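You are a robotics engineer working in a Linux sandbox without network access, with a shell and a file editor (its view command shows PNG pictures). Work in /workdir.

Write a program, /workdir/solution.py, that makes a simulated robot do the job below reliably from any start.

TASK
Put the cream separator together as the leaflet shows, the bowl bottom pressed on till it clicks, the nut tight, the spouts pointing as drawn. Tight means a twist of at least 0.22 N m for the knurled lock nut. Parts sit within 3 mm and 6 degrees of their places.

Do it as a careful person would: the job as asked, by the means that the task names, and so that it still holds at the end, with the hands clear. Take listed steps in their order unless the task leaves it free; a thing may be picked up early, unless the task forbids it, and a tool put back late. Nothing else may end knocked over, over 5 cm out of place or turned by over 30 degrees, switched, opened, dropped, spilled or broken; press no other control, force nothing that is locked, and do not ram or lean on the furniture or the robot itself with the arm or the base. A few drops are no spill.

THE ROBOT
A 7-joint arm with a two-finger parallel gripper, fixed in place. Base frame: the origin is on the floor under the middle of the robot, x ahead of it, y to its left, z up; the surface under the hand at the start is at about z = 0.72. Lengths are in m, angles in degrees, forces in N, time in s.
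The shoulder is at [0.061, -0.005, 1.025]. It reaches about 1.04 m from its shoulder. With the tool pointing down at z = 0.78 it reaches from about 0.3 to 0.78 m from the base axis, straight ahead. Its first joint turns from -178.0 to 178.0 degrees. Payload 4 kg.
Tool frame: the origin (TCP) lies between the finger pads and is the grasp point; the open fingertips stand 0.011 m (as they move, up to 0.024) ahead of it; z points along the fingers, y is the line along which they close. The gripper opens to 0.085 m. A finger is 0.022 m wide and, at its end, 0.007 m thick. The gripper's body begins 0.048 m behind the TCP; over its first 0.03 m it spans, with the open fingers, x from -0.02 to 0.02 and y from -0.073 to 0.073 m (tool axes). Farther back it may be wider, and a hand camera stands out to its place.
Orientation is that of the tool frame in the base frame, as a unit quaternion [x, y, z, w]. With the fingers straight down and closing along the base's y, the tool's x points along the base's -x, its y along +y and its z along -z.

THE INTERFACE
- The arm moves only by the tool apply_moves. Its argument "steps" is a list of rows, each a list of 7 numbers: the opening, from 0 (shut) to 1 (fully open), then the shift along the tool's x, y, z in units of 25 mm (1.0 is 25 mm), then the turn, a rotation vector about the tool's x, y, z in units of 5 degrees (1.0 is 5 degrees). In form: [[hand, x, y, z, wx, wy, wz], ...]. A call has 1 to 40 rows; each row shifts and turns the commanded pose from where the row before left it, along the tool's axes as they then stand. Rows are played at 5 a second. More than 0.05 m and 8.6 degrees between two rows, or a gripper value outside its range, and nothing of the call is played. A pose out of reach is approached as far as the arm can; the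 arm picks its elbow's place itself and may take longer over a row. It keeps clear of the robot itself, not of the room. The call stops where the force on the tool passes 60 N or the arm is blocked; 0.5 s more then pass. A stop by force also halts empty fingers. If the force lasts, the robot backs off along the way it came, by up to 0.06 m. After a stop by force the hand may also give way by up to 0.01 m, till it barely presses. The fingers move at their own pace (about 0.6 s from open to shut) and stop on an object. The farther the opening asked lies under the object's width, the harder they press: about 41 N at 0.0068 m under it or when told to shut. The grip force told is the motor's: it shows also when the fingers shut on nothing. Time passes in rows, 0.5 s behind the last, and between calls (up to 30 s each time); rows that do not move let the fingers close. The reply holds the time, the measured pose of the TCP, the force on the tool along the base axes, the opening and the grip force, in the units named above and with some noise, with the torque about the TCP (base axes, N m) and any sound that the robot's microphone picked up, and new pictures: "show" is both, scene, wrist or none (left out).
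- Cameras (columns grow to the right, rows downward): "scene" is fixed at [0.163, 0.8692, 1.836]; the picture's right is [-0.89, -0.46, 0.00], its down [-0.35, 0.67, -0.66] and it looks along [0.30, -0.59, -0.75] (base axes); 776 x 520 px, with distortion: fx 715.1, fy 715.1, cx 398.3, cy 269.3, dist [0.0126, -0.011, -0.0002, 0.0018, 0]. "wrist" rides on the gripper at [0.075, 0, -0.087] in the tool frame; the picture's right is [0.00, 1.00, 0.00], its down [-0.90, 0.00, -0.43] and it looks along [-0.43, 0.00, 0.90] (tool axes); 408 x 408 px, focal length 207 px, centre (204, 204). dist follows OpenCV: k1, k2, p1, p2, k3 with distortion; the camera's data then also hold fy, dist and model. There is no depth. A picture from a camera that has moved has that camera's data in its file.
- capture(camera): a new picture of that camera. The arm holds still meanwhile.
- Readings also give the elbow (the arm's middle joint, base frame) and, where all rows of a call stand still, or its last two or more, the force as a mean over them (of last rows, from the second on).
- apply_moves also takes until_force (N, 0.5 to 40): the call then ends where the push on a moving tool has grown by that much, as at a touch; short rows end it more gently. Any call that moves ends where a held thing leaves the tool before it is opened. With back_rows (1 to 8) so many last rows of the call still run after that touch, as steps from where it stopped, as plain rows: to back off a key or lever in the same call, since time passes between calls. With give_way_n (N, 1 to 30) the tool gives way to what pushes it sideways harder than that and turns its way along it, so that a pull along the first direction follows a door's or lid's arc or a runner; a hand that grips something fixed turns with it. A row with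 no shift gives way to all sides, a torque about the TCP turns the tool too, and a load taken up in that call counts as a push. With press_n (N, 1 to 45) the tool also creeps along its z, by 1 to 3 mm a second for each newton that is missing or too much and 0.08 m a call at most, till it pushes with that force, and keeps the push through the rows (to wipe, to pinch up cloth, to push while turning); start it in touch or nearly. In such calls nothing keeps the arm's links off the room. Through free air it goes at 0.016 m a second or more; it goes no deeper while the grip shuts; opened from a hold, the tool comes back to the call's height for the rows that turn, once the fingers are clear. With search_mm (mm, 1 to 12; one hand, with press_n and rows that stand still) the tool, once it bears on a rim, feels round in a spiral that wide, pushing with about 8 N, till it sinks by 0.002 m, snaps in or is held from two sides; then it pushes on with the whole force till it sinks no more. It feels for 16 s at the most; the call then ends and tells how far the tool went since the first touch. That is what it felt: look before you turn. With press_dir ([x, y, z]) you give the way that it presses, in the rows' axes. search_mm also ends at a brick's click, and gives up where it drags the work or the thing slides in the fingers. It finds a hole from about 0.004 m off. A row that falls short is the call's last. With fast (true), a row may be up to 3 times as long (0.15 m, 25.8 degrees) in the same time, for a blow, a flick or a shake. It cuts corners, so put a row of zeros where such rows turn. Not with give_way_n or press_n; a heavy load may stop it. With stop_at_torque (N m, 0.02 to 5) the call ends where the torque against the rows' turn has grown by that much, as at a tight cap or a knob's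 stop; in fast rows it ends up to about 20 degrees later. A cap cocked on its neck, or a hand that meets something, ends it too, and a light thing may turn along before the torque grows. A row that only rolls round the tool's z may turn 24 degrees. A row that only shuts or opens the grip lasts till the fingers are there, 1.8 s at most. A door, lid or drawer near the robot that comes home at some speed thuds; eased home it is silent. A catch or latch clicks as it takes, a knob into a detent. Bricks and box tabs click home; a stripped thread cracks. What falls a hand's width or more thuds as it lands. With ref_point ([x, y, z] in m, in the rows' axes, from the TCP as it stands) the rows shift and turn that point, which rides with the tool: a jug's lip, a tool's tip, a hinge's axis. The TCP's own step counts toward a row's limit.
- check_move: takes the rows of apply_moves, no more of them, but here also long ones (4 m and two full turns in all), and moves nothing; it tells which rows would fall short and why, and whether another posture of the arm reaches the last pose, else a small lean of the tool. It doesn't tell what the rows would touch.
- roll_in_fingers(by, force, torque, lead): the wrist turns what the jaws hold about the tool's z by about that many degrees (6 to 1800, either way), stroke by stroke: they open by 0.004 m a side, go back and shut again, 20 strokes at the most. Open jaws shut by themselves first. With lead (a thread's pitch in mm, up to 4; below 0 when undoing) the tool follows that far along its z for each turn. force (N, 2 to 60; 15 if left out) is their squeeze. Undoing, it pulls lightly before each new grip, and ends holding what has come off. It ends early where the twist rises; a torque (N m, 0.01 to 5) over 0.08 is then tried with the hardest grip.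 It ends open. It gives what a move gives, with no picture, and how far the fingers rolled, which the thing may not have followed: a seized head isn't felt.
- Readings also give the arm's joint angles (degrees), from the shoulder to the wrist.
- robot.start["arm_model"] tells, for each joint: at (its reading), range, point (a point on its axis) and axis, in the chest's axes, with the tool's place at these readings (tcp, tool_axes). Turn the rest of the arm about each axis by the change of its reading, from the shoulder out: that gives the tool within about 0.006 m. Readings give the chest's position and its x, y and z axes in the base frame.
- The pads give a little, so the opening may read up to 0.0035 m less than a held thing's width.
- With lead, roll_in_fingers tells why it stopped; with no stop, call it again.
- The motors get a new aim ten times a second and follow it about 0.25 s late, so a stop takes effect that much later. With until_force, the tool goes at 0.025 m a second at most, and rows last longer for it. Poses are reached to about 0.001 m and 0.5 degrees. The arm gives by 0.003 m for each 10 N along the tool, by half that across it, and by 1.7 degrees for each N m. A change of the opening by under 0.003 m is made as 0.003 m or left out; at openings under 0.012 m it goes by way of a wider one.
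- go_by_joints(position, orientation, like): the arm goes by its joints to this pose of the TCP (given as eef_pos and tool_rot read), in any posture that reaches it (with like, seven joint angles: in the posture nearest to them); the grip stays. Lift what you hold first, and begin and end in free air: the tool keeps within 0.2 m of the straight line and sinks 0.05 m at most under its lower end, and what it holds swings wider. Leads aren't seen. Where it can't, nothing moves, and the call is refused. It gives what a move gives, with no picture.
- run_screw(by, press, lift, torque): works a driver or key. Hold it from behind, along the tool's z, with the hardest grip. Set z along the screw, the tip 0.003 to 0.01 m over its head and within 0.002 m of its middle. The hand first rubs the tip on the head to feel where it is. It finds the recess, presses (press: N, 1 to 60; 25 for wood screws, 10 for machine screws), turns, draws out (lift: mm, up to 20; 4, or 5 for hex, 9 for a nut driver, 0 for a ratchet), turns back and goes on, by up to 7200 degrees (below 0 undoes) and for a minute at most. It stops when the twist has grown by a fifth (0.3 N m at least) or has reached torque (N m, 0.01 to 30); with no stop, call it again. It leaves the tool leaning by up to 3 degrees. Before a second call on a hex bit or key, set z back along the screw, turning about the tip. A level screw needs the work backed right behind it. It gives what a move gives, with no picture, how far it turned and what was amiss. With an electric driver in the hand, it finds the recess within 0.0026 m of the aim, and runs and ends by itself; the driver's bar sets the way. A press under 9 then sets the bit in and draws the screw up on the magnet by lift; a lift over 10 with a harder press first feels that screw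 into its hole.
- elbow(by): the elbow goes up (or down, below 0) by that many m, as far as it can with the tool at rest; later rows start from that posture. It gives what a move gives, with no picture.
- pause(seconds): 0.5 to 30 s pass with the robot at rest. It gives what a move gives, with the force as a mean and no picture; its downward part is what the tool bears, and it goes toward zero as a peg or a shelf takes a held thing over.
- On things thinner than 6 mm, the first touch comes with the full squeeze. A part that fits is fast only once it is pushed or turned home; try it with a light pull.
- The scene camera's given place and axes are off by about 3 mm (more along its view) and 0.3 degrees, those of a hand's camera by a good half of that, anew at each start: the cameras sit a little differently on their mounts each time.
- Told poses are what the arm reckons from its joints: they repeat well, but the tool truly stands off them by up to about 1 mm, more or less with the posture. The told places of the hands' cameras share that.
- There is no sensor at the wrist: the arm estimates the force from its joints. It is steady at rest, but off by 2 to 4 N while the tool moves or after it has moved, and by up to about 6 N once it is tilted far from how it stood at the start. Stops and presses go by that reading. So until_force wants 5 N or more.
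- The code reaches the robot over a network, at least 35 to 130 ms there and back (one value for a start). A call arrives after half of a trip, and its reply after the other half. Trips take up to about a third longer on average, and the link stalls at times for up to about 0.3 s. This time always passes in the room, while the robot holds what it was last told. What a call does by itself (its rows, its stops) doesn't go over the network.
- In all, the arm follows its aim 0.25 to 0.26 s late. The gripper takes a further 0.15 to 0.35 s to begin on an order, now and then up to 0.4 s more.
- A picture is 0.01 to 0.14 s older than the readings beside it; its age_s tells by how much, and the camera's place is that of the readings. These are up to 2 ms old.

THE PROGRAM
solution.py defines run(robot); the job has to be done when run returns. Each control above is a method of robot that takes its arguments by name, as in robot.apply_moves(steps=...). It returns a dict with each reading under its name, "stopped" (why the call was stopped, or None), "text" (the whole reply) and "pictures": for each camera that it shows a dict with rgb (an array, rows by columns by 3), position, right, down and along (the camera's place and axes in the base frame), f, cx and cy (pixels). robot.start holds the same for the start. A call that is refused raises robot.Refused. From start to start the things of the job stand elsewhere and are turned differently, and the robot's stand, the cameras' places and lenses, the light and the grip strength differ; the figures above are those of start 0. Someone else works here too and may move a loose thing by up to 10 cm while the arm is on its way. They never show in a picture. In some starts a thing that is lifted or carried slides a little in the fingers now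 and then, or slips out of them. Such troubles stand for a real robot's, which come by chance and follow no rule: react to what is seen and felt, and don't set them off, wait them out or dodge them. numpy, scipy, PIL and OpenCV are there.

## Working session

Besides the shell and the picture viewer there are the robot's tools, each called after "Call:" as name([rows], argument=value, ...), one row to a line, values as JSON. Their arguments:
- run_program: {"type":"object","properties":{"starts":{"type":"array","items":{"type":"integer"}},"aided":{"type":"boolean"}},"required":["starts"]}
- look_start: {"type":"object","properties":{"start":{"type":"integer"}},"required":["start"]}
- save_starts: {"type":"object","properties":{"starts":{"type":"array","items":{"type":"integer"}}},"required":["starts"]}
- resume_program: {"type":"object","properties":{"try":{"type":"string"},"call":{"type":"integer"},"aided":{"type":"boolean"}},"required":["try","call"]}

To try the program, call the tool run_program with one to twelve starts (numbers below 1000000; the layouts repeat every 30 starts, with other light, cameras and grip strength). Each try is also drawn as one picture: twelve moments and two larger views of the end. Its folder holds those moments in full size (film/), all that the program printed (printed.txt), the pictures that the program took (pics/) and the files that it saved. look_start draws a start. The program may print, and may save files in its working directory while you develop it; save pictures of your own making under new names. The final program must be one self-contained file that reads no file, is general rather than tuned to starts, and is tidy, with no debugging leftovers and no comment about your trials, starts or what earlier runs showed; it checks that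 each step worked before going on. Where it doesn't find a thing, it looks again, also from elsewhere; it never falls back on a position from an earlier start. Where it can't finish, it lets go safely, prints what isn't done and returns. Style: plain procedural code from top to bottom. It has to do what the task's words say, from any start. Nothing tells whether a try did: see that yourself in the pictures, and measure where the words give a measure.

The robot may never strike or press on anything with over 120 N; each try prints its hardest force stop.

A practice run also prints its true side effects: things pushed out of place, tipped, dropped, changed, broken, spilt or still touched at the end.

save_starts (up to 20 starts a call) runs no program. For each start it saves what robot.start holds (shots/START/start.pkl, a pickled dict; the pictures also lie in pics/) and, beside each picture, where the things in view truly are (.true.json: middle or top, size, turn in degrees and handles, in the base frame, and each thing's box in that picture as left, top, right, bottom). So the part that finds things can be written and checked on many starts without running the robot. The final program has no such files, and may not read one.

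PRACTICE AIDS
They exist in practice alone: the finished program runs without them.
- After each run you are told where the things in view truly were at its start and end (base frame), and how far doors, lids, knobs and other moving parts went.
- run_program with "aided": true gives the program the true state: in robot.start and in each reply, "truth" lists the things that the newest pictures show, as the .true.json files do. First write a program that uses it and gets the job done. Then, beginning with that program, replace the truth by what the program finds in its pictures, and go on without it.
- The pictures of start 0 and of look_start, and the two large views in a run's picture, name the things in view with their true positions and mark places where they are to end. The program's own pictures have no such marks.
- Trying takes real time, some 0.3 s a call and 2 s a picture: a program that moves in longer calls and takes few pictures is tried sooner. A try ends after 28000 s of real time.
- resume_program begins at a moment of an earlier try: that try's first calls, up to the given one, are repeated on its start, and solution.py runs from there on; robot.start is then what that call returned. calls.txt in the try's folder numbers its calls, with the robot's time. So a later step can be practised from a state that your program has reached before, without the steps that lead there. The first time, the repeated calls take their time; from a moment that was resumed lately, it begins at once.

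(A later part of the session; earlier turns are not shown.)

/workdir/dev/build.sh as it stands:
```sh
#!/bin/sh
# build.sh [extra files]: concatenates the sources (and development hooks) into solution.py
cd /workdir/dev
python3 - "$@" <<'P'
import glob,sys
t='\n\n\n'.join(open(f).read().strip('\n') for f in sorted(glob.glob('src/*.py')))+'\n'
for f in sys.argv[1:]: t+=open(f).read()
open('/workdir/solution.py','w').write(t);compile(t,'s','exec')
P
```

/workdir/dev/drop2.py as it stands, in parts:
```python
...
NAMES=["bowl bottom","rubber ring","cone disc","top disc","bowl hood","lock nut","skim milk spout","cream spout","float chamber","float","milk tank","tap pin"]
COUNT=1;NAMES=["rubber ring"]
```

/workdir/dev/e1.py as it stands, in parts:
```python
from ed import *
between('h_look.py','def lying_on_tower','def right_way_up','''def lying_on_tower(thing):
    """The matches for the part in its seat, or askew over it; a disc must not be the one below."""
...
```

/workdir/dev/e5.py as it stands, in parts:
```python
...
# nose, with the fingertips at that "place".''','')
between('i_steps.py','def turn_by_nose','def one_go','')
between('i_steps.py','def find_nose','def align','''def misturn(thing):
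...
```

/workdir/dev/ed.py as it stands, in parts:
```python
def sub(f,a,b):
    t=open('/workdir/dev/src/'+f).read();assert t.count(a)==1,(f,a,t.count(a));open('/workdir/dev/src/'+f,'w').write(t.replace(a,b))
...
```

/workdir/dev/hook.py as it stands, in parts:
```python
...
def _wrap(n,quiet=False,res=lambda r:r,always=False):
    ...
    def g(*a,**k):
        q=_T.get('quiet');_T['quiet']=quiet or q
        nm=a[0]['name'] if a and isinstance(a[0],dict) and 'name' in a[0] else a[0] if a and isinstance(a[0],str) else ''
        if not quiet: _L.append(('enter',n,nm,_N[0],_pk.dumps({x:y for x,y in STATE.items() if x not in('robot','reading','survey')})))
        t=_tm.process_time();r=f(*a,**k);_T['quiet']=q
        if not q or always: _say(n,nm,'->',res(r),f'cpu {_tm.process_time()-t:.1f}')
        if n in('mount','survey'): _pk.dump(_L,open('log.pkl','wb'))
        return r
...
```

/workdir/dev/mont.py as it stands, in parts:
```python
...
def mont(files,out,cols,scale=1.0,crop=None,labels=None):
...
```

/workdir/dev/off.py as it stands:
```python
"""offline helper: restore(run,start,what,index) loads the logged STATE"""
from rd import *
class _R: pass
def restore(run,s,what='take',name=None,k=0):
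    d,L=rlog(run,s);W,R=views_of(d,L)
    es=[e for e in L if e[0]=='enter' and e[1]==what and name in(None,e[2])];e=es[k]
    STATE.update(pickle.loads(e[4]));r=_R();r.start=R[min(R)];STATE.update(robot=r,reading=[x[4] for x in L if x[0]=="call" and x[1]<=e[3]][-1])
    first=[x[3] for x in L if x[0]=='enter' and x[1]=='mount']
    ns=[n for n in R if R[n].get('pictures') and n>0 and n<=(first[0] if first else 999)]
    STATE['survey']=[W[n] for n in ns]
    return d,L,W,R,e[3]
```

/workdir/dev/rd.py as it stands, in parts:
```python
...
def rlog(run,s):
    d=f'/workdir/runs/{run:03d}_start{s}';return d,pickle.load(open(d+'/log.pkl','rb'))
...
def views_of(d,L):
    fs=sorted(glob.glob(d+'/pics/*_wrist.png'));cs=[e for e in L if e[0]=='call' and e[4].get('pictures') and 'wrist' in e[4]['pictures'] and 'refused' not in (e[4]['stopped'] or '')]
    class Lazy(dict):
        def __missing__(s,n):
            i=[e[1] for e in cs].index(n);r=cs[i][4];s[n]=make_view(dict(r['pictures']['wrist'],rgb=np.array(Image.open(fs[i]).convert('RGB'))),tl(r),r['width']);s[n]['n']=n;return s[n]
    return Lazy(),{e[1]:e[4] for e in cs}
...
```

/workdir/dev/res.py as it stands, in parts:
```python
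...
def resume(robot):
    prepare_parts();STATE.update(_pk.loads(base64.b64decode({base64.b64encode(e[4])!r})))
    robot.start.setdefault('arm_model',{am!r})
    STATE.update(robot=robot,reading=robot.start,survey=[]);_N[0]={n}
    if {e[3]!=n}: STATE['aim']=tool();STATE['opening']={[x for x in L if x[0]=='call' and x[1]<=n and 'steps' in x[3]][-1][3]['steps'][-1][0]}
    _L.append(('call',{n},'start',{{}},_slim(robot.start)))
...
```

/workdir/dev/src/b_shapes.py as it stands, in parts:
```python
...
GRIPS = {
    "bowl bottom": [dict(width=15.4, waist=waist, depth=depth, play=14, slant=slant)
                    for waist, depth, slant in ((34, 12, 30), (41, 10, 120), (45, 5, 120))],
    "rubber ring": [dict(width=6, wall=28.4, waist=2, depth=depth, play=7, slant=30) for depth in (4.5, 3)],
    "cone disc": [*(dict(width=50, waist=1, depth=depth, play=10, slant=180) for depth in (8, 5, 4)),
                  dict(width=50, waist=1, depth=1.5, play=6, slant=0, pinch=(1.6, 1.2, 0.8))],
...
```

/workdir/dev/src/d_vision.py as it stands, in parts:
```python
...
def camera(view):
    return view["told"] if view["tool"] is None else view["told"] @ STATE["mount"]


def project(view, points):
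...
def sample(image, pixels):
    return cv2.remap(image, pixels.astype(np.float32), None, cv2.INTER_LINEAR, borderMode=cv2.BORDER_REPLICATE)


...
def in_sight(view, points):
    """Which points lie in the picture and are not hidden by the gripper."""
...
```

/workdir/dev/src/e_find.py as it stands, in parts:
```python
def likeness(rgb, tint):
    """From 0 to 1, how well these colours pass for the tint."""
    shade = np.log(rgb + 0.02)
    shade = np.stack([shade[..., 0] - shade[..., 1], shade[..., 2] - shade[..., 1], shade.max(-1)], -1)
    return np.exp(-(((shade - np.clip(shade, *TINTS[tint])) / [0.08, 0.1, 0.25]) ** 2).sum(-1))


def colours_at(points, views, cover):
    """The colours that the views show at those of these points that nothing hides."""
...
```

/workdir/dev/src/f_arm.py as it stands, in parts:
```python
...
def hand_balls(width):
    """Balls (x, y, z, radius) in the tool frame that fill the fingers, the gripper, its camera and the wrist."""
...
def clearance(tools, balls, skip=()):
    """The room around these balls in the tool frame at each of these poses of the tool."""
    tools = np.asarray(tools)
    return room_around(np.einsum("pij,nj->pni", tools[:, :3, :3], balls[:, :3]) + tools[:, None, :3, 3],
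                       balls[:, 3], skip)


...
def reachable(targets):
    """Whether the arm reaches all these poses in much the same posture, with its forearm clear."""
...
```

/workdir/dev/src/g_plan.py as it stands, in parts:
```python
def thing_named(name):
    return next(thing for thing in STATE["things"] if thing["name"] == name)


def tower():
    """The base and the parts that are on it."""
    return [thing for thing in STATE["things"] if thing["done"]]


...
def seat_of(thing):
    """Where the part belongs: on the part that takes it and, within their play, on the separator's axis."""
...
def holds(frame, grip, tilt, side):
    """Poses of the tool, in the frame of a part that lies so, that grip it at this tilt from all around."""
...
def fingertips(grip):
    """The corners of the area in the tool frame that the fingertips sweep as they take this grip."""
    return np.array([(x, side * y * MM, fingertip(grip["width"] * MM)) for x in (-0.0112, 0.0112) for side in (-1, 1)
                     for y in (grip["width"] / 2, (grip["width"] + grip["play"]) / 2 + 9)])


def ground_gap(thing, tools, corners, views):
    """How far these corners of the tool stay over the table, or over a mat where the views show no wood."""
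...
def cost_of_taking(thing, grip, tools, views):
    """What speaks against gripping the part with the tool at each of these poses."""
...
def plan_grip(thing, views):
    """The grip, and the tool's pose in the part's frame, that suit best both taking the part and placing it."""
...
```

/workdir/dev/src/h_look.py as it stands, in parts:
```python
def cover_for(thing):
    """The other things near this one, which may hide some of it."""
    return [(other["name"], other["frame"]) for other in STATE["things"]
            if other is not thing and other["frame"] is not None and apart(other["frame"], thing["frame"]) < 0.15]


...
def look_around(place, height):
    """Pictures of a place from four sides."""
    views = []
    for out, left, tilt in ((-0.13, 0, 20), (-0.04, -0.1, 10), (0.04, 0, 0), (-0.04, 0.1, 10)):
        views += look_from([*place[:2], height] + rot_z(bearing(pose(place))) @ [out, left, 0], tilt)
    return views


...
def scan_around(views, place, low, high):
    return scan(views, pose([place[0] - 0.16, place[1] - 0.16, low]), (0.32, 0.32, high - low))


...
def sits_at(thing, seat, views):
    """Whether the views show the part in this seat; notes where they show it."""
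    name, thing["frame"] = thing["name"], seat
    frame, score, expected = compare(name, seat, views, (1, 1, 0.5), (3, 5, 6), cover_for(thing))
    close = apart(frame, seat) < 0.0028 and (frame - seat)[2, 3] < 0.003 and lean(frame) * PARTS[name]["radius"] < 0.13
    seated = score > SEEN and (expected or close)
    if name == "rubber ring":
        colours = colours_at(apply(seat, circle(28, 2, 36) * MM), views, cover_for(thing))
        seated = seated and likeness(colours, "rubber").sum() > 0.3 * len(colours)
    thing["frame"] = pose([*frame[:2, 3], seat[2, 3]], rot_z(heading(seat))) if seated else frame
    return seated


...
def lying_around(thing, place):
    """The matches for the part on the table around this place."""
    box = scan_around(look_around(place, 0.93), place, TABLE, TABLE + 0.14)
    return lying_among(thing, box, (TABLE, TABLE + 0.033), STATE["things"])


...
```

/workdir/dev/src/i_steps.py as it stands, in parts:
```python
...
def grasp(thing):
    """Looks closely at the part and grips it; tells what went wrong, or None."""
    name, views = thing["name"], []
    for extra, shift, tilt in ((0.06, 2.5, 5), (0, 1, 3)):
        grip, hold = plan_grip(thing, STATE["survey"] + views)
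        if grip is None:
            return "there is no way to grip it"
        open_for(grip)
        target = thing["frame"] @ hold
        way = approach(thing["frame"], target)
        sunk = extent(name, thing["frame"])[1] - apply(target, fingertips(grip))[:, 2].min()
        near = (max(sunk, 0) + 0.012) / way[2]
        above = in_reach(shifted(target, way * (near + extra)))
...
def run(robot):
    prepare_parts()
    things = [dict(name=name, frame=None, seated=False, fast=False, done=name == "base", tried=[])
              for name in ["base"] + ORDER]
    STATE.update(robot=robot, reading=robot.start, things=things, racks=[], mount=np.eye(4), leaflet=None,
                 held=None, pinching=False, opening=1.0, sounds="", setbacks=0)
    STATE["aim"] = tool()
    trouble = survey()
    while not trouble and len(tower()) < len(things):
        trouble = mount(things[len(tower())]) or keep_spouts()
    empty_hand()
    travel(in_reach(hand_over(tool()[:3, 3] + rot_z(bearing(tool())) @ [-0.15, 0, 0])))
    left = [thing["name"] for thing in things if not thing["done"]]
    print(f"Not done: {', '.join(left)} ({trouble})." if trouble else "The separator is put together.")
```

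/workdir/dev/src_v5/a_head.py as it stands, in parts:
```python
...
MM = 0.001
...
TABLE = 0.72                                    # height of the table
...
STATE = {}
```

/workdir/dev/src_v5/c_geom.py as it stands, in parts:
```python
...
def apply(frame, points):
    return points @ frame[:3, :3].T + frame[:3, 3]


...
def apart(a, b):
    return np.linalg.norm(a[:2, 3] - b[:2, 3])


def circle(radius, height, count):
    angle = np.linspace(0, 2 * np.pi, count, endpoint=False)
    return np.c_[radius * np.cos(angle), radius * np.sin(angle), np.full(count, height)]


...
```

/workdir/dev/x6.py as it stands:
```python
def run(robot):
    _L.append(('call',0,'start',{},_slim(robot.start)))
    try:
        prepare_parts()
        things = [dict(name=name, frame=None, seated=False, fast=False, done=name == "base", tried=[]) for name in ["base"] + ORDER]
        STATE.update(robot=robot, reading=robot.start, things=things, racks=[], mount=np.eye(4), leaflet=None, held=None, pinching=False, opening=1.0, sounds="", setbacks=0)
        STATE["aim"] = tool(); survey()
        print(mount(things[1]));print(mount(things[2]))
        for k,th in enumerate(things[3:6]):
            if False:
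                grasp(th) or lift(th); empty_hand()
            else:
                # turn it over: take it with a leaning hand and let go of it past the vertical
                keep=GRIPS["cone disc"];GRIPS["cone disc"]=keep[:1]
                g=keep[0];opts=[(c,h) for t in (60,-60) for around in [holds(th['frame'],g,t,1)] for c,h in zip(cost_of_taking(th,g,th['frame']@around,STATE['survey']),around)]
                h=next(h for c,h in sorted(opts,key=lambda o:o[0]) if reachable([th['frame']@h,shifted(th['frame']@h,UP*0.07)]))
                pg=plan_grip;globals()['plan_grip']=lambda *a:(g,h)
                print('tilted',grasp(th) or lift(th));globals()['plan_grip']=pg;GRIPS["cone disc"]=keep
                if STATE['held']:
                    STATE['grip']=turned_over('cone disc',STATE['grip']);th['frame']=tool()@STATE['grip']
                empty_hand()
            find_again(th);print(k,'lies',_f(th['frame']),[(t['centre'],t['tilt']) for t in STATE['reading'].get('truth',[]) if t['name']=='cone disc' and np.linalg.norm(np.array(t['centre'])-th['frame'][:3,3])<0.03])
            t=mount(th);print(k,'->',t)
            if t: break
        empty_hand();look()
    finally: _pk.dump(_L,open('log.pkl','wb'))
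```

```bash
cd /workdir/dev; ./build.sh; cat > t43.py <<'E'
from off import *
d,L=rlog(36,12)
k=[e[3] for e in L if e[0]=='enter' and e[1]=='grasp' and e[2]=='cone disc'].index(426)
d,L,W,R,n=restore(36,12,'grasp','cone disc',k);th=STATE['things'][len(tower())];print(fmt(th['frame']),len(th['tried']))
g=GRIPS['cone disc'][-1];tools=th['frame']@holds(th['frame'],g,0,1)
print(np.round(cost_of_taking(th,g,tools,STATE['survey'])))
print(np.round(ground_gap(th,tools,fingertips(g),STATE['survey'])*1000))
print(np.round(clearance(tools,hand_balls(0.056),[th])*1000))
E
python3 t43.py
cat > t41.py <<'E'
from off import *
import glob
for run in (21,22,27,28,35,36):
  for d in sorted(glob.glob(f'/workdir/runs/{run:03d}_start*')):
    s=d.split('start')[1]
    try: d,L=rlog(run,s)
    except: continue
    W,R=views_of(d,L);out=[]
    for i,e in enumerate(L):
        if e[0]=='enter' and e[1]=='sits_at' and e[2]=='rubber ring':
            fs=[x for x in L[i:] if x[0]=='fit'][:3];f=fs[0];STATE.update(pickle.loads(e[4]));STATE['mount']=f[8]
            views=[W[n] for n in f[3]];ring=thing_named('rubber ring');seat=seat_of(ring);free=max(fs[1:],key=lambda x:x[7])
            ts=[t for n in f[3] for t in R[n].get('truth',[]) if t['name']=='rubber ring'];b=[t for n in f[3] for t in R[n].get('truth',[]) if t['name']=='separator base']
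            off=np.linalg.norm((np.array(ts[0]['centre'])-b[0]['centre'])[:2])*1000 if ts and b else -1
            if off>50: continue
            sh=lambda fr,r=28:likeness(colours_at(apply(fr,circle(r,2,36)*MM),views,cover_for(dict(ring,frame=seat))[:2]),'rubber').mean()
            out.append(f"v{len(views)} off{off:.0f} n{f[7]:.2f} f{free[7]:.2f} d{apart(free[6],seat)*1000:.1f} s{sh(seat):.2f} {sh(f[6]):.2f} {sh(free[6]):.2f}")
    if out: print(run,s,' | '.join(out))
E
python3 t41.py | cut -c1-260
```

```text
(510.6,120.7,720.7) l1.8 h0.0 7
[189. 185. 182. 180. 180. 184. 189. 193. 196. 199. 203. 207. 212. 194.
 198. 203. 208. 213. 192. 188. 186. 184. 185. 188. 191. 193. 195. 197.
 201. 205. 210. 191. 196. 201. 206. 210.]
[-6. -6. -6. -6. -6. -6. -6. -6. -6. -7. -7. -7. -7. -6. -7. -7. -7. -7.
 -6. -6. -6. -6. -6. -6. -6. -6. -6. -7. -7. -7. -7. -6. -7. -7. -7. -7.]
[25. 25. 25. 25. 25. 25. 25. 25. 25. 25. 26. 26. 26. 26. 26. 26. 26. 25.
 25. 25. 25. 25. 25. 25. 25. 25. 25. 25. 26. 26. 26. 26. 26. 26. 26. 25.]
21 11 v1 off1 n0.72 f0.78 d2.3 s1.00 0.92 1.00
21 17 v1 off1 n0.62 f0.61 d1.2 s0.99 0.97 0.98
21 18 v1 off1 n0.62 f0.70 d2.0 s0.86 0.87 0.84 | v4 off1 n0.59 f0.60 d0.7 s0.98 0.98 0.98
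21 19 v1 off1 n0.64 f0.69 d1.2 s1.00 1.00 1.00
21 20 v1 off1 n0.58 f0.59 d1.4 s1.00 1.00 1.00
21 21 v1 off1 n0.65 f0.70 d1.5 s1.00 1.00 1.00
21 22 v1 off1 n0.71 f0.73 d1.2 s0.97 0.97 0.97
21 6 v1 off4 n0.68 f0.75 d3.1 s0.57 1.00 1.00 | v4 off4 n0.54 f0.62 d1.3 s0.61 0.49 0.28
22 11 v1 off0 n0.61 f0.66 d2.0 s0.97 1.00 nan
22 12 v1 off1 n0.64 f0.64 d0.8 s0.97 0.97 0.96
22 14 v1 off1 n0.61 f0.63 d0.8 s0.98 0.98 0.98
22 15 v1 off1 n0.58 f0.71 d1.2 s1.00 0.91 1.00
22 16 v1 off1 n0.65 f0.66 d0.4 s1.00 1.00 1.00
22 17 v1 off1 n0.62 f0.62 d1.0 s1.00 1.00 1.00
22 22 v1 off1 n0.68 f0.70 d0.9 s0.94 0.96 0.96
22 23 v1 off0 n0.63 f0.66 d1.2 s0.94 0.95 0.95
22 24 v1 off1 n0.46 f0.59 d0.9 s0.92 0.86 0.95
22 6 v1 off1 n0.57 f0.61 d0.7 s0.91 0.90 0.96
27 0 v1 off1 n0.50 f0.69 d2.0 s1.00 1.00 1.00
27 23 v1 off1 n0.66 f0.67 d0.5 s0.97 0.97 0.97
27 24 v1 off1 n0.59 f0.73 d0.5 s0.91 0.99 0.91
27 25 v1 off0 n0.62 f0.60 d0.7 s0.98 1.00 1.00
27 26 v1 off1 n0.67 f0.63 d1.4 s0.97 1.00 0.99
27 27 v1 off1 n0.79 f0.80 d1.4 s0.33 0.33 0.34
28 30 v1 off1 n0.75 f0.77 d0.6 s0.96 0.97 0.97
28 31 v1 off1 n0.66 f0.67 d0.9 s1.00 1.00 1.00
28 32 v1 off1 n0.58 f0.69 d0.6 s0.95 1.00 nan
28 35 v1 off1 n0.65 f0.68 d1.6 s1.00 1.00 1.00
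28 38 v1 off0 n0.60 f0.59 d1.3 s1.00 1.00 1.00
28 39 v1 off1 n0.59 f0.60 d0.7 s0.95 0.95 0.95
28 40 v1 off1 n0.58 f0.60 d1.2 s0.77 0.76 0.85
28 43 v1 off1 n0.65 f0.75 d1.4 s0.98 1.00 nan
28 57 v1 off0 n0.63 f0.64 d0.7 s1.00 1.00 1.00
28 58 v1 off1 n0.61 f0.61 d0.7 s1.00 1.00 1.00
35 2 v1 off0 n0.75 f0.65 d0.6 s0.93 0.95 0.95
35 3 v1 off1 n0.62 f0.75 d1.8 s1.00 1.00 1.00
35 4 v1 off0 n0.63 f0.67 d0.9 s0.99 1.00 1.00
35 5 v1 off1 n0.62 f0.70 d1.1 s1.00 1.00 1.00
36 1 v1 off1 n0.72 f0.74 d1.0 s1.00 1.00 1.00
36 10 v1 off1 n0.69 f0.69 d0.5 s1.00 1.00 1.00
36 12 v1 off9 n0.49 f0.79 d6.6 s0.27 0.14 1.00 | v4 off9 n0.52 f0.75 d1.5 s0.25 0.17 0.00 | v4 off9 n0.53 f0.75 d1.8 s0.24 0.17 0.00 | v1 off6 n0.51 f0.75 d4.1 s0.43 0.41 1.00 | v4 off6 n0.44 f0.71 d1.5 s0.37 0.46 nan
36 7 v1 off0 n0.72 f0.74 d1.1 s0.97 0.99 0.98
36 8 v1 off1 n0.75 f0.58 d1.1 s0.97 1.00 1.00
36 9 v1 off0 n0.61 f0.67 d1.2 s1.00 0.98 1.00/workdir/dev/t41.py:16: RuntimeWarning: Mean of empty slice.
  sh=lambda fr,r=28:likeness(colours_at(apply(fr,circle(r,2,36)*MM),views,cover_for(dict(ring,frame=seat))[:2]),'rubber').mean()
numpy/_core/_methods.py:144: RuntimeWarning: invalid value encountered in scalar divide
  ret = ret.dtype.type(ret / rcount)
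```

```bash
cd /workdir/dev; cat >> t43.py <<'E'
spots=np.array([[0.475,0.12,0.727],[0.547,0.12,0.727],[0.511,0.085,0.727]])
for v in STATE['survey']:
    c=sample(v['rgb'],project(v,spots)[None])[0]+0.02;fr=in_sight(v,spots)
    if fr.any(): print(v['n'],fr,np.round(c[:,0]/c[:,1],2),np.round(c[:,2]/c[:,1],2))
E
python3 t43.py | tail -9; python3 - <<'P'
from off import *
ims=[];lab=[]
for run,s in ((27,27),(28,40),(21,18),(21,6),(36,12)):
    d,L=rlog(run,s);W,R=views_of(d,L)
    i=[i for i,e in enumerate(L) if e[0]=='enter' and e[1]=='sits_at' and e[2]=='rubber ring'][-2 if run==36 else 0]
    f=next(x for x in L[i:] if x[0]=='fit');STATE['mount']=f[8];v=W[f[3][0]]
    u,w=project(v,f[2][:3,3][None])[0].astype(int)
    ims.append(np.uint8(255*v['rgb'][w-55:w+55,u-55:u+55,::-1]));lab.append(f'{run}/{s}')
d,L=rlog(36,12);W,R=views_of(d,L);v=W[418];ims.append(np.uint8(255*cv2.resize(v['rgb'][:,:,::-1],(110,110),interpolation=cv2.INTER_AREA)));lab.append('418')
mont(ims,'m1.png',6,2.5,None,lab)
P
```

```text
 25. 25. 25. 25. 25. 25. 25. 25. 25. 25. 26. 26. 26. 26. 26. 26. 26. 25.]
2 [ True  True  True] [0.95 1.08 1.09] [1.03 0.85 0.85]
4 [ True  True  True] [0.88 1.08 1.08] [1.13 0.85 0.85]
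6 [False  True False] [0.92 1.03 1.01] [1.13 0.95 0.94]
8 [False  True False] [0.95 1.09 1.09] [1.11 0.88 0.86]
10 [ True  True  True] [0.99 1.12 1.13] [1.04 0.82 0.79]
12 [False False  True] [0.97 0.93 1.12] [1.01 1.14 0.81]
16 [False  True  True] [0.96 1.1  1.12] [1.02 0.79 0.78]
18 [ True  True  True] [0.96 1.09 1.1 ] [1.02 0.83 0.81]
```

View /workdir/dev/m1.png

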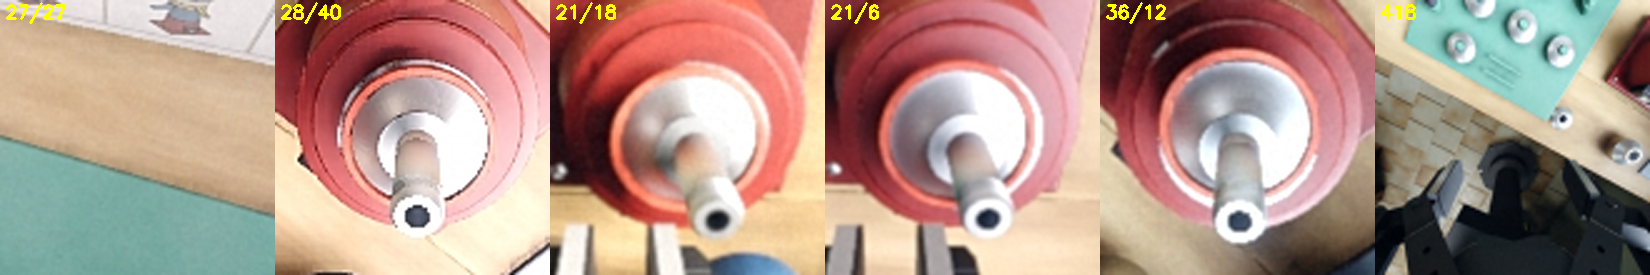

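```bash
cd /workdir/dev; cat > t44.py <<'E'
from off import *
ims=[];lab=[]
for run,s in ((36,12),(36,1),(36,8),(36,10),(19,13),(28,57)):
    d,L,W,R,n=restore(run,s,'mount',None,0) if run>19 else (None,)*5
    if d is None: run,s=28,43;d,L,W,R,n=restore(run,s,'mount',None,0)
    g=np.array([(x,y,0) for x in np.arange(0.4,-0.35,-0.004) for y in np.arange(0.7,-0.7,-0.004)]);p=apply(STATE['table'],g)
    best=np.full(len(p),9.);im=np.zeros((len(p),3))
    for v in STATE['survey']:
        fr=in_sight(v,p);dist=np.where(fr,np.linalg.norm(p-camera(v)[:3,3],axis=1),9)
        c=np.vstack([sample(v['rgb'],project(v,q)[None])[0] for q in np.array_split(p,8)]);m=dist<best;im[m]=c[m];best[m]=dist[m]
    im=np.uint8(255*im.reshape(188,-1,3)[:,:,::-1]).copy()
    for x in (-0.2,-0.15): cv2.line(im,(0,int((0.4-x)/0.004)),(350,int((0.4-x)/0.004)),(255,0,255),1)
    ims.append(im);lab.append(f'{run}/{s}')
mont(ims,'m1.png',3,1.7,None,lab)
E
python3 t44.py
```

```text
(no output)
```

View /workdir/dev/m1.png

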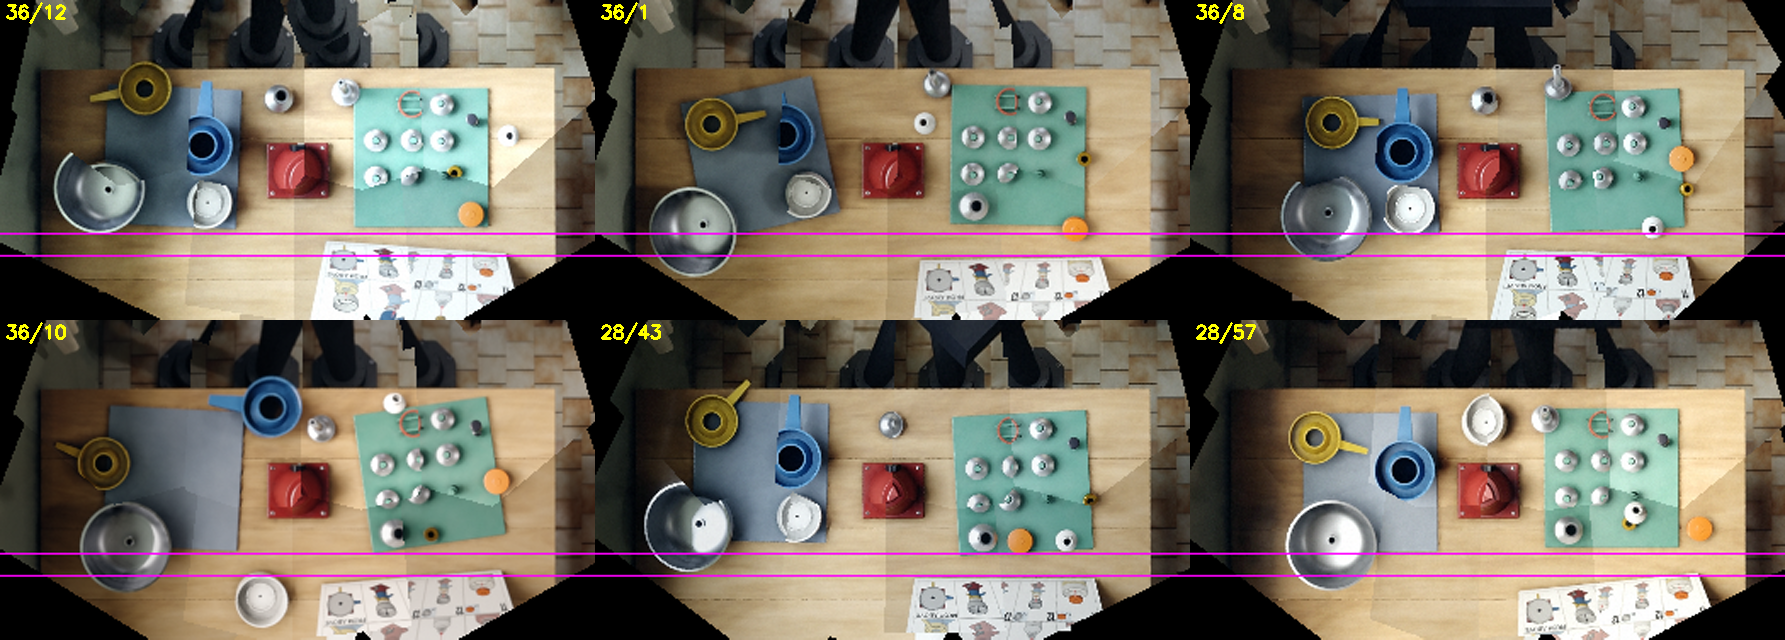

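```bash
cd /workdir/dev; python3 - <<'P'
from ed import *
sub('h_look.py','"rubber").sum() > 0.3 * len(colours)','"rubber").sum() > 0.65 * len(colours)')
sub('h_look.py','''    box = scan_around(look_around(place, 0.93), place, TABLE, TABLE + 0.14)
''','''    STATE["search"] = look_around(place, 0.93)
    box = scan_around(STATE["search"], place, TABLE, TABLE + 0.14)
''')
sub('i_steps.py','plan_grip(thing, STATE["survey"] + views)','plan_grip(thing, STATE["survey"] + 3 * STATE["search"] + views)')
sub('i_steps.py','''leaflet=None,
                 held=None,''','''leaflet=None,
                 search=[], held=None,''')
t=open('hook.py').read().replace("not in('robot','reading','survey')","not in('robot','reading','survey','search')");open('hook.py','w').write(t)
t=open('res.py').read().replace("survey=[])","survey=[],search=[],pinching=False)");open('res.py','w').write(t)
t=open('off.py').read().replace("STATE.update(robot=r,","STATE.update(search=[],pinching=False,robot=r,");open('off.py','w').write(t)
t=open('drop.py').read()
open('drop2.py','w').write(t+'\nSEED=5;COUNT=3;NAMES=["rubber ring","cone disc","top disc","bowl hood","lock nut"]\n')
P
./build.sh hook.py drop2.py
```

```text
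(no output)
```

Call:
run_program(starts=[41,42,44,45,46,47,48,49], aided=true)

```text
start 41: the program ran to its end; ended at 848 s after 446 calls; force stops 0; side effects: none; picture: runs/037_start41/film.png
truly, at the start (base frame, m): separator base middle [0.63, 0.065, 0.77], turned -90.0 degrees; rubber ring middle [0.482, 0.335, 0.737], turned -90.0 degrees; cone disc middle [0.482, 0.416, 0.743], turned -90.0 degrees; cone disc middle [0.562, 0.253, 0.743], turned -90.0 degrees; cone disc middle [0.563, 0.334, 0.743], turned -90.0 degrees; cone disc middle [0.563, 0.415, 0.743], turned -90.0 degrees; cone disc middle [0.644, 0.253, 0.743], turned -90.0 degrees; cone disc middle [0.645, 0.334, 0.743], turned -90.0 degrees; top disc middle [0.73, 0.382, 0.738], turned -81.0 degrees; bowl hood middle [0.467, 0.109, 0.743], turned 35.0 degrees; skim milk spout middle [0.523, -0.118, 0.765], turned -89.0 degrees; cream spout middle [0.471, -0.326, 0.741], turned -176.0 degrees; float chamber middle [0.696, -0.114, 0.744], turned -89.0 degrees; float middle [0.437, 0.527, 0.734], turned 162.0 degrees; milk tank middle [0.762, -0.33, 0.766], turned 88.0 degrees; tap pin middle [0.523, 0.487, 0.776], turned -90.0 degrees
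truly, at the end (base frame, m): separator base middle [0.63, 0.065, 0.77], turned -90.0 degrees; rubber ring middle [0.63, 0.066, 0.818], turned 178.0 degrees; cone disc middle [0.482, 0.416, 0.743], turned -90.0 degrees; cone disc middle [0.562, 0.254, 0.743], turned -90.0 degrees; cone disc middle [0.612, 0.176, 0.725], turned -111.0 degrees; cone disc middle [0.563, 0.416, 0.743], turned -90.0 degrees; cone disc middle [0.644, 0.253, 0.743], turned -90.0 degrees; cone disc middle [0.645, 0.334, 0.743], turned -90.0 degrees; top disc middle [0.73, 0.382, 0.738], turned -81.0 degrees; bowl hood middle [0.467, 0.109, 0.743], turned 35.0 degrees; skim milk spout middle [0.523, -0.118, 0.765], turned -89.0 degrees; cream spout middle [0.471, -0.326, 0.741], turned -176.0 degrees; float chamber middle [0.696, -0.114, 0.744], turned -89.0 degrees; float middle [0.437, 0.527, 0.734], turned 162.0 degrees; milk tank middle [0.762, -0.33, 0.766], turned 88.0 degrees; tap pin middle [0.523, 0.487, 0.776], turned -90.0 degrees
drops: / bowl hood / cone disc / top disc
cone disc: the held thing left the tool (practice)
cone disc: the fingers missed it
cone disc: there is no way to grip it
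cone disc: there is no way to grip it
cone disc: there is no way to grip it
cone disc: there is no way to grip it
cone disc: there is no way to grip it
cone disc: there is no way to grip it
cone disc: there is no way to grip it
cone disc: there is no way to grip it
cone disc: there is no way to grip it
cone disc: there is no way to grip it
cone disc: there is no way to grip it
cone disc: it did not come along
cone disc: there is no way to grip it
cone disc: there is no way to grip it
Not done: cone disc, cone disc, cone disc, cone disc, cone disc, cone disc, top disc, bowl hood, lock nut, skim milk spout, cream spout, float chamber, float, milk tank, tap pin (there is no way to grip it).

start 42: the program ran to its end; ended at 5295 s after 1856 calls; force stops 0; side effects: none; picture: runs/037_start42/film.png
truly, at the start (base frame, m): separator base middle [0.68, 0.015, 0.77], turned -90.0 degrees; rubber ring middle [0.528, 0.278, 0.737], turned -90.0 degrees; cone disc middle [0.528, 0.359, 0.743], turned -90.0 degrees; cone disc middle [0.609, 0.197, 0.743], turned -90.0 degrees; cone disc middle [0.609, 0.278, 0.743], turned -90.0 degrees; cone disc middle [0.609, 0.359, 0.743], turned -90.0 degrees; cone disc middle [0.691, 0.197, 0.743], turned -90.0 degrees; cone disc middle [0.691, 0.278, 0.743], turned -90.0 degrees; top disc middle [0.599, 0.51, 0.731], turned 38.0 degrees; bowl hood middle [0.516, -0.035, 0.743], turned 33.0 degrees; skim milk spout middle [0.582, -0.185, 0.765], turned -93.0 degrees; cream spout middle [0.5, -0.381, 0.741], turned 9.0 degrees; float chamber middle [0.755, -0.194, 0.744], turned -93.0 degrees; float middle [0.782, 0.421, 0.735], turned 81.0 degrees; milk tank middle [0.725, -0.424, 0.768], turned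 -113.0 degrees; tap pin middle [0.568, 0.43, 0.776], turned -90.0 degrees
truly, at the end (base frame, m): separator base middle [0.68, 0.015, 0.77], turned -90.0 degrees; rubber ring middle [0.68, 0.016, 0.818], turned -178.0 degrees; cone disc middle [0.681, 0.015, 0.825], turned 150.0 degrees; cone disc middle [0.68, 0.015, 0.839], turned -100.0 degrees; cone disc middle [0.68, 0.015, 0.836], turned -117.0 degrees; cone disc middle [0.68, 0.015, 0.842], turned -148.0 degrees; cone disc middle [0.68, 0.014, 0.829], turned -117.0 degrees; cone disc middle [0.681, 0.015, 0.832], turned -99.0 degrees; top disc middle [0.68, 0.015, 0.851], turned -68.0 degrees; bowl hood middle [0.155, -0.095, 0.069], turned 136.0 degrees; skim milk spout middle [0.582, -0.185, 0.765], turned -93.0 degrees; cream spout middle [0.5, -0.381, 0.741], turned 9.0 degrees; float chamber middle [0.755, -0.194, 0.744], turned -93.0 degrees; float middle [0.782, 0.421, 0.735], turned 81.0 degrees; milk tank middle [0.725, -0.424, 0.768], turned -113.0 degrees; tap pin middle [0.568, 0.43, 0.776], turned -90.0 degrees
drops: / bowl hood / lock nut / top disc
top disc: the held thing left the tool (practice)
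bowl hood: the held thing left the tool (practice)
bowl hood: there is no way to grip it
bowl hood: it is not where it was
bowl hood: it is not where it was
bowl hood: it is not where it was
bowl hood: it is not in the hand
bowl hood: it is not where it was
bowl hood: it is not where it was
bowl hood: it is not where it was
bowl hood: it is not where it was
bowl hood: there is no way to grip it
bowl hood: it is not where it was
bowl hood: it is not where it was
bowl hood: it is not where it was
bowl hood: it is not where it was
bowl hood: it is not where it was
Not done: bowl hood, lock nut, skim milk spout, cream spout, float chamber, float, milk tank, tap pin (it is not where it was).

start 44: the program ran to its end; ended at 1223 s after 629 calls; force stops 0; side effects: none; picture: runs/037_start44/film.png
truly, at the start (base frame, m): separator base middle [0.68, 0.015, 0.77], turned -90.0 degrees; rubber ring middle [0.528, 0.278, 0.737], turned -90.0 degrees; cone disc middle [0.528, 0.359, 0.743], turned -90.0 degrees; cone disc middle [0.609, 0.197, 0.743], turned -90.0 degrees; cone disc middle [0.609, 0.278, 0.743], turned -90.0 degrees; cone disc middle [0.609, 0.359, 0.743], turned -90.0 degrees; cone disc middle [0.691, 0.197, 0.743], turned -90.0 degrees; cone disc middle [0.691, 0.278, 0.743], turned -90.0 degrees; top disc middle [0.541, 0.081, 0.731], turned -141.0 degrees; bowl hood middle [0.845, -0.056, 0.743], turned -174.0 degrees; skim milk spout middle [0.508, -0.109, 0.76], turned -161.0 degrees; cream spout middle [0.533, -0.46, 0.739], turned -19.0 degrees; float chamber middle [0.754, -0.183, 0.744], turned -90.0 degrees; float middle [0.785, 0.453, 0.735], turned -112.0 degrees; milk tank middle [0.731, -0.371, 0.768],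 turned 105.0 degrees; tap pin middle [0.568, 0.43, 0.776], turned -90.0 degrees
truly, at the end (base frame, m): separator base middle [0.68, 0.015, 0.77], turned -90.0 degrees; skim milk spout middle [0.68, 0.048, 0.836], turned -179.0 degrees; cream spout middle [0.647, 0.015, 0.882], turned -90.0 degrees; float chamber middle [0.681, 0.016, 0.907], turned -87.0 degrees; milk tank middle [0.681, 0.015, 0.959], turned 81.0 degrees; tap pin middle [0.681, 0.015, 0.974], turned -133.0 degrees
drops: / top disc / rubber ring / cone disc
rubber ring: the held thing left the tool (practice)
cone disc: the held thing left the tool (practice)
cone disc: it was set down to be taken anew
top disc: the held thing left the tool (practice)
The separator is put together.

start 45: the program ran to its end; ended at 1418 s after 704 calls; force stops 0; side effects: none; picture: runs/037_start45/film.png
truly, at the start (base frame, m): separator base middle [0.58, -0.035, 0.77], turned -90.0 degrees; rubber ring middle [0.421, 0.228, 0.737], turned -88.0 degrees; cone disc middle [0.419, 0.309, 0.743], turned -88.0 degrees; cone disc middle [0.505, 0.15, 0.743], turned -88.0 degrees; cone disc middle [0.502, 0.231, 0.743], turned -88.0 degrees; cone disc middle [0.5, 0.312, 0.743], turned -88.0 degrees; cone disc middle [0.587, 0.153, 0.743], turned -88.0 degrees; cone disc middle [0.584, 0.234, 0.743], turned -88.0 degrees; top disc middle [0.643, 0.428, 0.736], turned -24.0 degrees; bowl hood middle [0.425, 0.101, 0.75], turned -119.0 degrees; skim milk spout middle [0.499, -0.206, 0.765], turned -97.0 degrees; cream spout middle [0.451, -0.354, 0.741], turned 173.0 degrees; float chamber middle [0.671, -0.226, 0.744], turned -97.0 degrees; float middle [0.555, 0.409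, 0.735], turned -113.0 degrees; milk tank middle [0.643, -0.484, 0.767], turned 38.0 degrees; tap pin middle [0.456, 0.382, 0.776], turned -88.0 degrees
truly, at the end (base frame, m): separator base middle [0.58, -0.035, 0.77], turned -90.0 degrees; skim milk spout middle [0.58, -0.002, 0.836], turned -180.0 degrees; cream spout middle [0.546, -0.035, 0.882], turned -91.0 degrees; float chamber middle [0.58, -0.036, 0.907], turned -84.0 degrees; milk tank middle [0.58, -0.036, 0.959], turned 107.0 degrees; tap pin middle [0.58, -0.035, 0.974], turned -136.0 degrees
drops: / rubber ring / bowl hood / cone disc
rubber ring: the held thing left the tool (practice)
cone disc: the held thing left the tool (practice)
cone disc: it did not come along
bowl hood: the held thing left the tool (practice)
float: the held thing left the tool; the commanded pose is now the measured one
stepped aside
float: refused: there is no clear way
float: it was set down to be taken anew
The separator is put together.

start 46: the program ran to its end; ended at 1382 s after 706 calls; force stops 0; side effects: none; picture: runs/037_start46/film.png
truly, at the start (base frame, m): separator base middle [0.43, 0.215, 0.77], turned -90.0 degrees; rubber ring middle [0.278, 0.478, 0.737], turned -90.0 degrees; cone disc middle [0.278, 0.559, 0.743], turned -90.0 degrees; cone disc middle [0.359, 0.397, 0.743], turned -90.0 degrees; cone disc middle [0.359, 0.478, 0.743], turned -90.0 degrees; cone disc middle [0.359, 0.559, 0.743], turned -90.0 degrees; cone disc middle [0.441, 0.397, 0.743], turned -90.0 degrees; cone disc middle [0.441, 0.478, 0.743], turned -90.0 degrees; top disc middle [0.55, 0.556, 0.738], turned -148.0 degrees; bowl hood middle [0.608, 0.203, 0.743], turned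 -24.0 degrees; skim milk spout middle [0.34, 0.038, 0.765], turned -90.0 degrees; cream spout middle [0.293, -0.17, 0.741], turned -96.0 degrees; float chamber middle [0.637, 0.049, 0.737], turned 111.0 degrees; float middle [0.513, 0.731, 0.728], turned -31.0 degrees; milk tank middle [0.539, -0.2, 0.767], turned -117.0 degrees; tap pin middle [0.318, 0.63, 0.776], turned -90.0 degrees
truly, at the end (base frame, m): separator base middle [0.432, 0.215, 0.77], turned -90.0 degrees; skim milk spout middle [0.432, 0.248, 0.836], turned -178.0 degrees; cream spout middle [0.399, 0.216, 0.882], turned -89.0 degrees; float chamber middle [0.432, 0.217, 0.907], turned 144.0 degrees; milk tank middle [0.431, 0.216, 0.959], turned -63.0 degrees; tap pin middle [0.431, 0.216, 0.974], turned -134.0 degrees; grey draining board middle [0.409, -0.054, 0.723], turned -90.0 degrees
drops: / top disc / cone disc / lock nut
cone disc: the held thing left the tool (practice)
cone disc: it did not come along
cone disc: it did not come along
cone disc: it is not in the hand
top disc: the held thing left the tool (practice)
lock nut: the held thing left the tool (practice)
The separator is put together.

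start 47: the program ran to its end; ended at 1016 s after 507 calls; force stops 0; side effects: none; picture: runs/037_start47/film.png
truly, at the start (base frame, m): separator base middle [0.63, -0.035, 0.77], turned -90.0 degrees; rubber ring middle [0.477, 0.231, 0.737], turned -91.0 degrees; cone disc middle [0.477, 0.312, 0.743], turned -91.0 degrees; cone disc middle [0.557, 0.149, 0.743], turned -91.0 degrees; cone disc middle [0.558, 0.23, 0.743], turned -91.0 degrees; cone disc middle [0.558, 0.311, 0.743], turned -91.0 degrees; cone disc middle [0.639, 0.149, 0.743], turned -91.0 degrees; cone disc middle [0.64, 0.23, 0.743], turned -91.0 degrees; top disc middle [0.534, 0.454, 0.731], turned -136.0 degrees; bowl hood middle [0.458, -0.067, 0.743], turned -48.0 degrees; skim milk spout middle [0.548, -0.23, 0.765], turned -94.0 degrees; cream spout middle [0.47, -0.447, 0.741], turned -15.0 degrees; float chamber middle [0.91, -0.155, 0.737], turned 13.0 degrees; float middle [0.743, 0.376, 0.735], turned 37.0 degrees; milk tank middle [0.671, -0.504, 0.767], turned -9.0 degrees; tap pin middle [0.518, 0.383, 0.776], turned -91.0 degrees
truly, at the end (base frame, m): separator base middle [0.63, -0.035, 0.77], turned -90.0 degrees; rubber ring middle [0.63, -0.034, 0.818], turned 167.0 degrees; cone disc middle [0.484, 0.308, 0.743], turned -88.0 degrees; cone disc middle [0.569, 0.148, 0.743], turned -89.0 degrees; cone disc middle [0.567, 0.229, 0.743], turned -88.0 degrees; cone disc middle [0.565, 0.31, 0.743], turned -88.0 degrees; cone disc middle [0.641, 0.11, 0.732], turned -103.0 degrees; cone disc middle [0.649, 0.231, 0.743], turned -88.0 degrees; top disc middle [0.534, 0.454, 0.731], turned -136.0 degrees; bowl hood middle [0.458, -0.067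, 0.743], turned -48.0 degrees; skim milk spout middle [0.548, -0.23, 0.765], turned -94.0 degrees; cream spout middle [0.47, -0.447, 0.741], turned -15.0 degrees; float chamber middle [0.91, -0.155, 0.737], turned 13.0 degrees; float middle [0.747, 0.383, 0.735], turned 39.0 degrees; milk tank middle [0.671, -0.504, 0.767], turned -9.0 degrees; tap pin middle [0.522, 0.38, 0.776], turned -88.0 degrees
drops: / top disc / cone disc / bowl hood
cone disc: the held thing left the tool (practice)
cone disc: there is no way to grip it
cone disc: it is not in the hand
cone disc: there is no way to grip it
cone disc: it is not in the hand
cone disc: there is no way to grip it
cone disc: there is no way to grip it
cone disc: there is no way to grip it
cone disc: there is no way to grip it
cone disc: there is no way to grip it
cone disc: it is not in the hand
cone disc: it is not in the hand
cone disc: it is not in the hand
cone disc: it is not in the hand
cone disc: there is no way to grip it
cone disc: there is no way to grip it
Not done: cone disc, cone disc, cone disc, cone disc, cone disc, cone disc, top disc, bowl hood, lock nut, skim milk spout, cream spout, float chamber, float, milk tank, tap pin (there is no way to grip it).

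start 48: the program ran to its end; ended at 4968 s after 1857 calls; force stops 0; side effects: sep hood on the floor; picture: runs/037_start48/film.png
truly, at the start (base frame, m): separator base middle [0.58, 0.015, 0.77], turned -90.0 degrees; rubber ring middle [0.428, 0.278, 0.737], turned -90.0 degrees; cone disc middle [0.428, 0.359, 0.743], turned -90.0 degrees; cone disc middle [0.509, 0.197, 0.743], turned -90.0 degrees; cone disc middle [0.509, 0.278, 0.743], turned -90.0 degrees; cone disc middle [0.509, 0.359, 0.743], turned -90.0 degrees; cone disc middle [0.591, 0.197, 0.743], turned -90.0 degrees; cone disc middle [0.591, 0.278, 0.743], turned -90.0 degrees; top disc middle [0.674, 0.323, 0.738], turned -48.0 degrees; bowl hood middle [0.444, 0.082, 0.743], turned -120.0 degrees; skim milk spout middle [0.412, -0.079, 0.758], turned -9.0 degrees; cream spout middle [0.451, -0.453, 0.739], turned 11.0 degrees; float chamber middle [0.679, -0.192, 0.744], turned -95.0 degrees; float middle [0.677, 0.441, 0.735], turned 94.0 degrees; milk tank middle [0.67, -0.43, 0.768], turned 42.0 degrees; tap pin middle [0.468, 0.43, 0.776], turned -90.0 degrees
truly, at the end (base frame, m): separator base middle [0.58, 0.015, 0.77], turned -90.0 degrees; rubber ring middle [0.58, 0.015, 0.818], turned -178.0 degrees; cone disc middle [0.581, 0.015, 0.842], turned 175.0 degrees; cone disc middle [0.58, 0.015, 0.839], turned -97.0 degrees; cone disc middle [0.58, 0.015, 0.825], turned -117.0 degrees; cone disc middle [0.579, 0.015, 0.829], turned -23.0 degrees; cone disc middle [0.58, 0.015, 0.832], turned -117.0 degrees; cone disc middle [0.58, 0.015, 0.836], turned -118.0 degrees; top disc middle [0.58, 0.016, 0.851], turned -110.0 degrees; bowl hood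 middle [0.257, 0.074, 0.029], turned 168.0 degrees; skim milk spout middle [0.412, -0.079, 0.758], turned -9.0 degrees; cream spout middle [0.452, -0.453, 0.739], turned 11.0 degrees; float chamber middle [0.679, -0.192, 0.744], turned -95.0 degrees; float middle [0.677, 0.441, 0.735], turned 94.0 degrees; milk tank middle [0.67, -0.43, 0.768], turned 42.0 degrees; tap pin middle [0.468, 0.43, 0.776], turned -90.0 degrees
drops: / bowl hood / lock nut / cone disc
cone disc: the held thing left the tool (practice)
cone disc: it was set down to be taken anew
cone disc: it is not where it was
cone disc: it was set down to be taken anew
cone disc: it was set down to be taken anew
cone disc: it is not in the hand
cone disc: it is not in the hand
cone disc: it is not in the hand
bowl hood: the held thing left the tool (practice)
bowl hood: there is no way to grip it
bowl hood: there is no way to grip it
bowl hood: there is no way to grip it
bowl hood: there is no way to grip it
bowl hood: there is no way to grip it
bowl hood: there is no way to grip it
bowl hood: it is not where it was
bowl hood: there is no way to grip it
bowl hood: it is not where it was
bowl hood: there is no way to grip it
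bowl hood: there is no way to grip it
bowl hood: there is no way to grip it
bowl hood: there is no way to grip it
bowl hood: it is not where it was
bowl hood: there is no way to grip it
Not done: bowl hood, lock nut, skim milk spout, cream spout, float chamber, float, milk tank, tap pin (there is no way to grip it).

start 49: the program ran to its end; ended at 1163 s after 595 calls; force stops 0; side effects: none; picture: runs/037_start49/film.png
truly, at the start (base frame, m): separator base middle [0.53, 0.115, 0.77], turned -90.0 degrees; rubber ring middle [0.378, 0.378, 0.737], turned -90.0 degrees; cone disc middle [0.378, 0.459, 0.743], turned -90.0 degrees; cone disc middle [0.459, 0.297, 0.743], turned -90.0 degrees; cone disc middle [0.459, 0.378, 0.743], turned -90.0 degrees; cone disc middle [0.459, 0.459, 0.743], turned -90.0 degrees; cone disc middle [0.541, 0.297, 0.743], turned -90.0 degrees; cone disc middle [0.541, 0.378, 0.743], turned -90.0 degrees; top disc middle [0.605, 0.575, 0.735], turned 66.0 degrees; bowl hood middle [0.622, 0.297, 0.75], turned -90.0 degrees; skim milk spout middle [0.415, -0.077, 0.765], turned -92.0 degrees; cream spout middle [0.364, -0.255, 0.741], turned -139.0 degrees; float chamber middle [0.794, -0.035, 0.737], turned -145.0 degrees; float middle [0.443, 0.63, 0.728], turned 157.0 degrees; milk tank middle [0.631, -0.265, 0.768], turned -18.0 degrees; tap pin middle [0.418, 0.53, 0.776], turned -90.0 degrees
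truly, at the end (base frame, m): separator base middle [0.53, 0.115, 0.77], turned -90.0 degrees; skim milk spout middle [0.53, 0.149, 0.836], turned -180.0 degrees; cream spout middle [0.497, 0.115, 0.882], turned -90.0 degrees; float chamber middle [0.531, 0.115, 0.907], turned -102.0 degrees; milk tank middle [0.53, 0.116, 0.959], turned 27.0 degrees; tap pin middle [0.53, 0.115, 0.974], turned -136.0 degrees
drops: / lock nut / bowl hood / rubber ring
rubber ring: the held thing left the tool (practice)
bowl hood: the held thing left the tool (practice)
lock nut: the held thing left the tool (practice)
The separator is put together.
```

```bash
cd /workdir/dev; ./build.sh; cat > t43.py <<'E'
from off import *
np.set_printoptions(linewidth=250,precision=0,suppress=True)
ims=[];lab=[]
for s,ks in ((41,(3,5)),(47,(1,6))):
  for k in ks:
    d,L,W,R,n=restore(37,s,'grasp','cone disc',k);th=STATE['things'][len(tower())];print(s,n,fmt(th['frame']),len(th['tried']))
    ns=[m for m in R if m<=n][-8:-4];STATE['search']=[W[m] for m in ns];vs=STATE['survey']+3*STATE['search']
    g=GRIPS['cone disc'][-1];tools=(th['frame']@holds(th['frame'],g,0,1))[::2]
    print(cost_of_taking(th,g,tools,vs))
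    print(ground_gap(th,tools,fingertips(g),vs)*1000)
    print(clearance(tools,hand_balls(0.056),[th])*1000)
    print([int(reachable([t])) for t in tools])
    v=W[[m for m in R if m<=n][-2]];u,w=project(v,th['frame'][:3,3][None])[0].astype(int)
    ims.append(np.uint8(255*np.pad(v['rgb'],((90,90),(90,90),(0,0)))[w:w+180,u:u+180,::-1]));lab.append(f'{s}/{n}')
mont(ims,'m1.png',4,2.2,None,lab)
E
python3 t43.py
```

```text
41 179 (613.2,177.2,719.3) l7.2 h-0.0 2
[286. 291. 241. 204.  86.  95. 140. 239. 258. 288. 291. 240. 233. 244. 288. 303. 256. 256.]
[-6. -6. -5. -5. -3. -3. -5. -6. -6. -6. -6. -5. -5. -3. -3. -5. -6. -6.]
[-15. -14.  -5.  -4.   7.  12.   6.  -5.  -6. -15. -14.  -5. -11. -27. -35. -28.  -9.  -6.]
[1, 1, 1, 1, 1, 1, 1, 1, 1, 0, 1, 1, 1, 1, 1, 1, 1, 1]
41 221 (613.2,177.1,718.8) l6.3 h0.0 2
[291. 286. 251. 239.  93. 108. 161. 244. 256. 292. 286. 250. 264. 246. 298. 320. 256. 254.]
[-6. -6. -6. -6. -3. -4. -5. -6. -6. -6. -6. -6. -6. -3. -4. -5. -6. -6.]
[-14. -14.  -5.  -4.   6.  13.   5.  -5.  -6. -14. -14.  -5. -10. -26. -35. -27.  -8.  -6.]
[1, 1, 1, 1, 1, 1, 1, 1, 1, 0, 1, 1, 1, 1, 1, 1, 1, 1]
47 122 (637.6,106.8,726.4) l11.4 h-0.1 1
[363. 355. 268. 232. 171.  96. 137. 257. 344. 365. 354. 267. 232. 172.  96. 137. 256. 342.]
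[-9. -9. -9. -8. -6. -3. -5. -7. -8. -9. -9. -9. -8. -6. -3. -5. -7. -8.]
[-11.  -9.   4.   9.  13.  23.  12.   1. -10. -11.  -9.   4.   9.  13.  23.  12.   1. -10.]
[1, 1, 1, 1, 1, 1, 1, 1, 1, 1, 0, 1, 1, 1, 1, 1, 1, 1]
47 254 (638.9,109.3,727.1) l3.7 h-0.1 3
[93. 94. 56. 62.  8.  9.  5.  8. 94. 94. 93. 54. 62. 68. 14.  8.  9. 92.]
[ 1.  1.  1. -2. -2. -2. -1. -1. -0.  1.  1.  1. -2. -2. -2. -1. -1. -0.]
[-9. -9.  1. 12. 23. 23. 12.  1. -9. -9. -9.  1.  7. -2.  2. 12.  1. -9.]
[1, 1, 1, 1, 1, 1, 1, 1, 1, 0, 1, 1, 1, 1, 1, 1, 1, 1]
```

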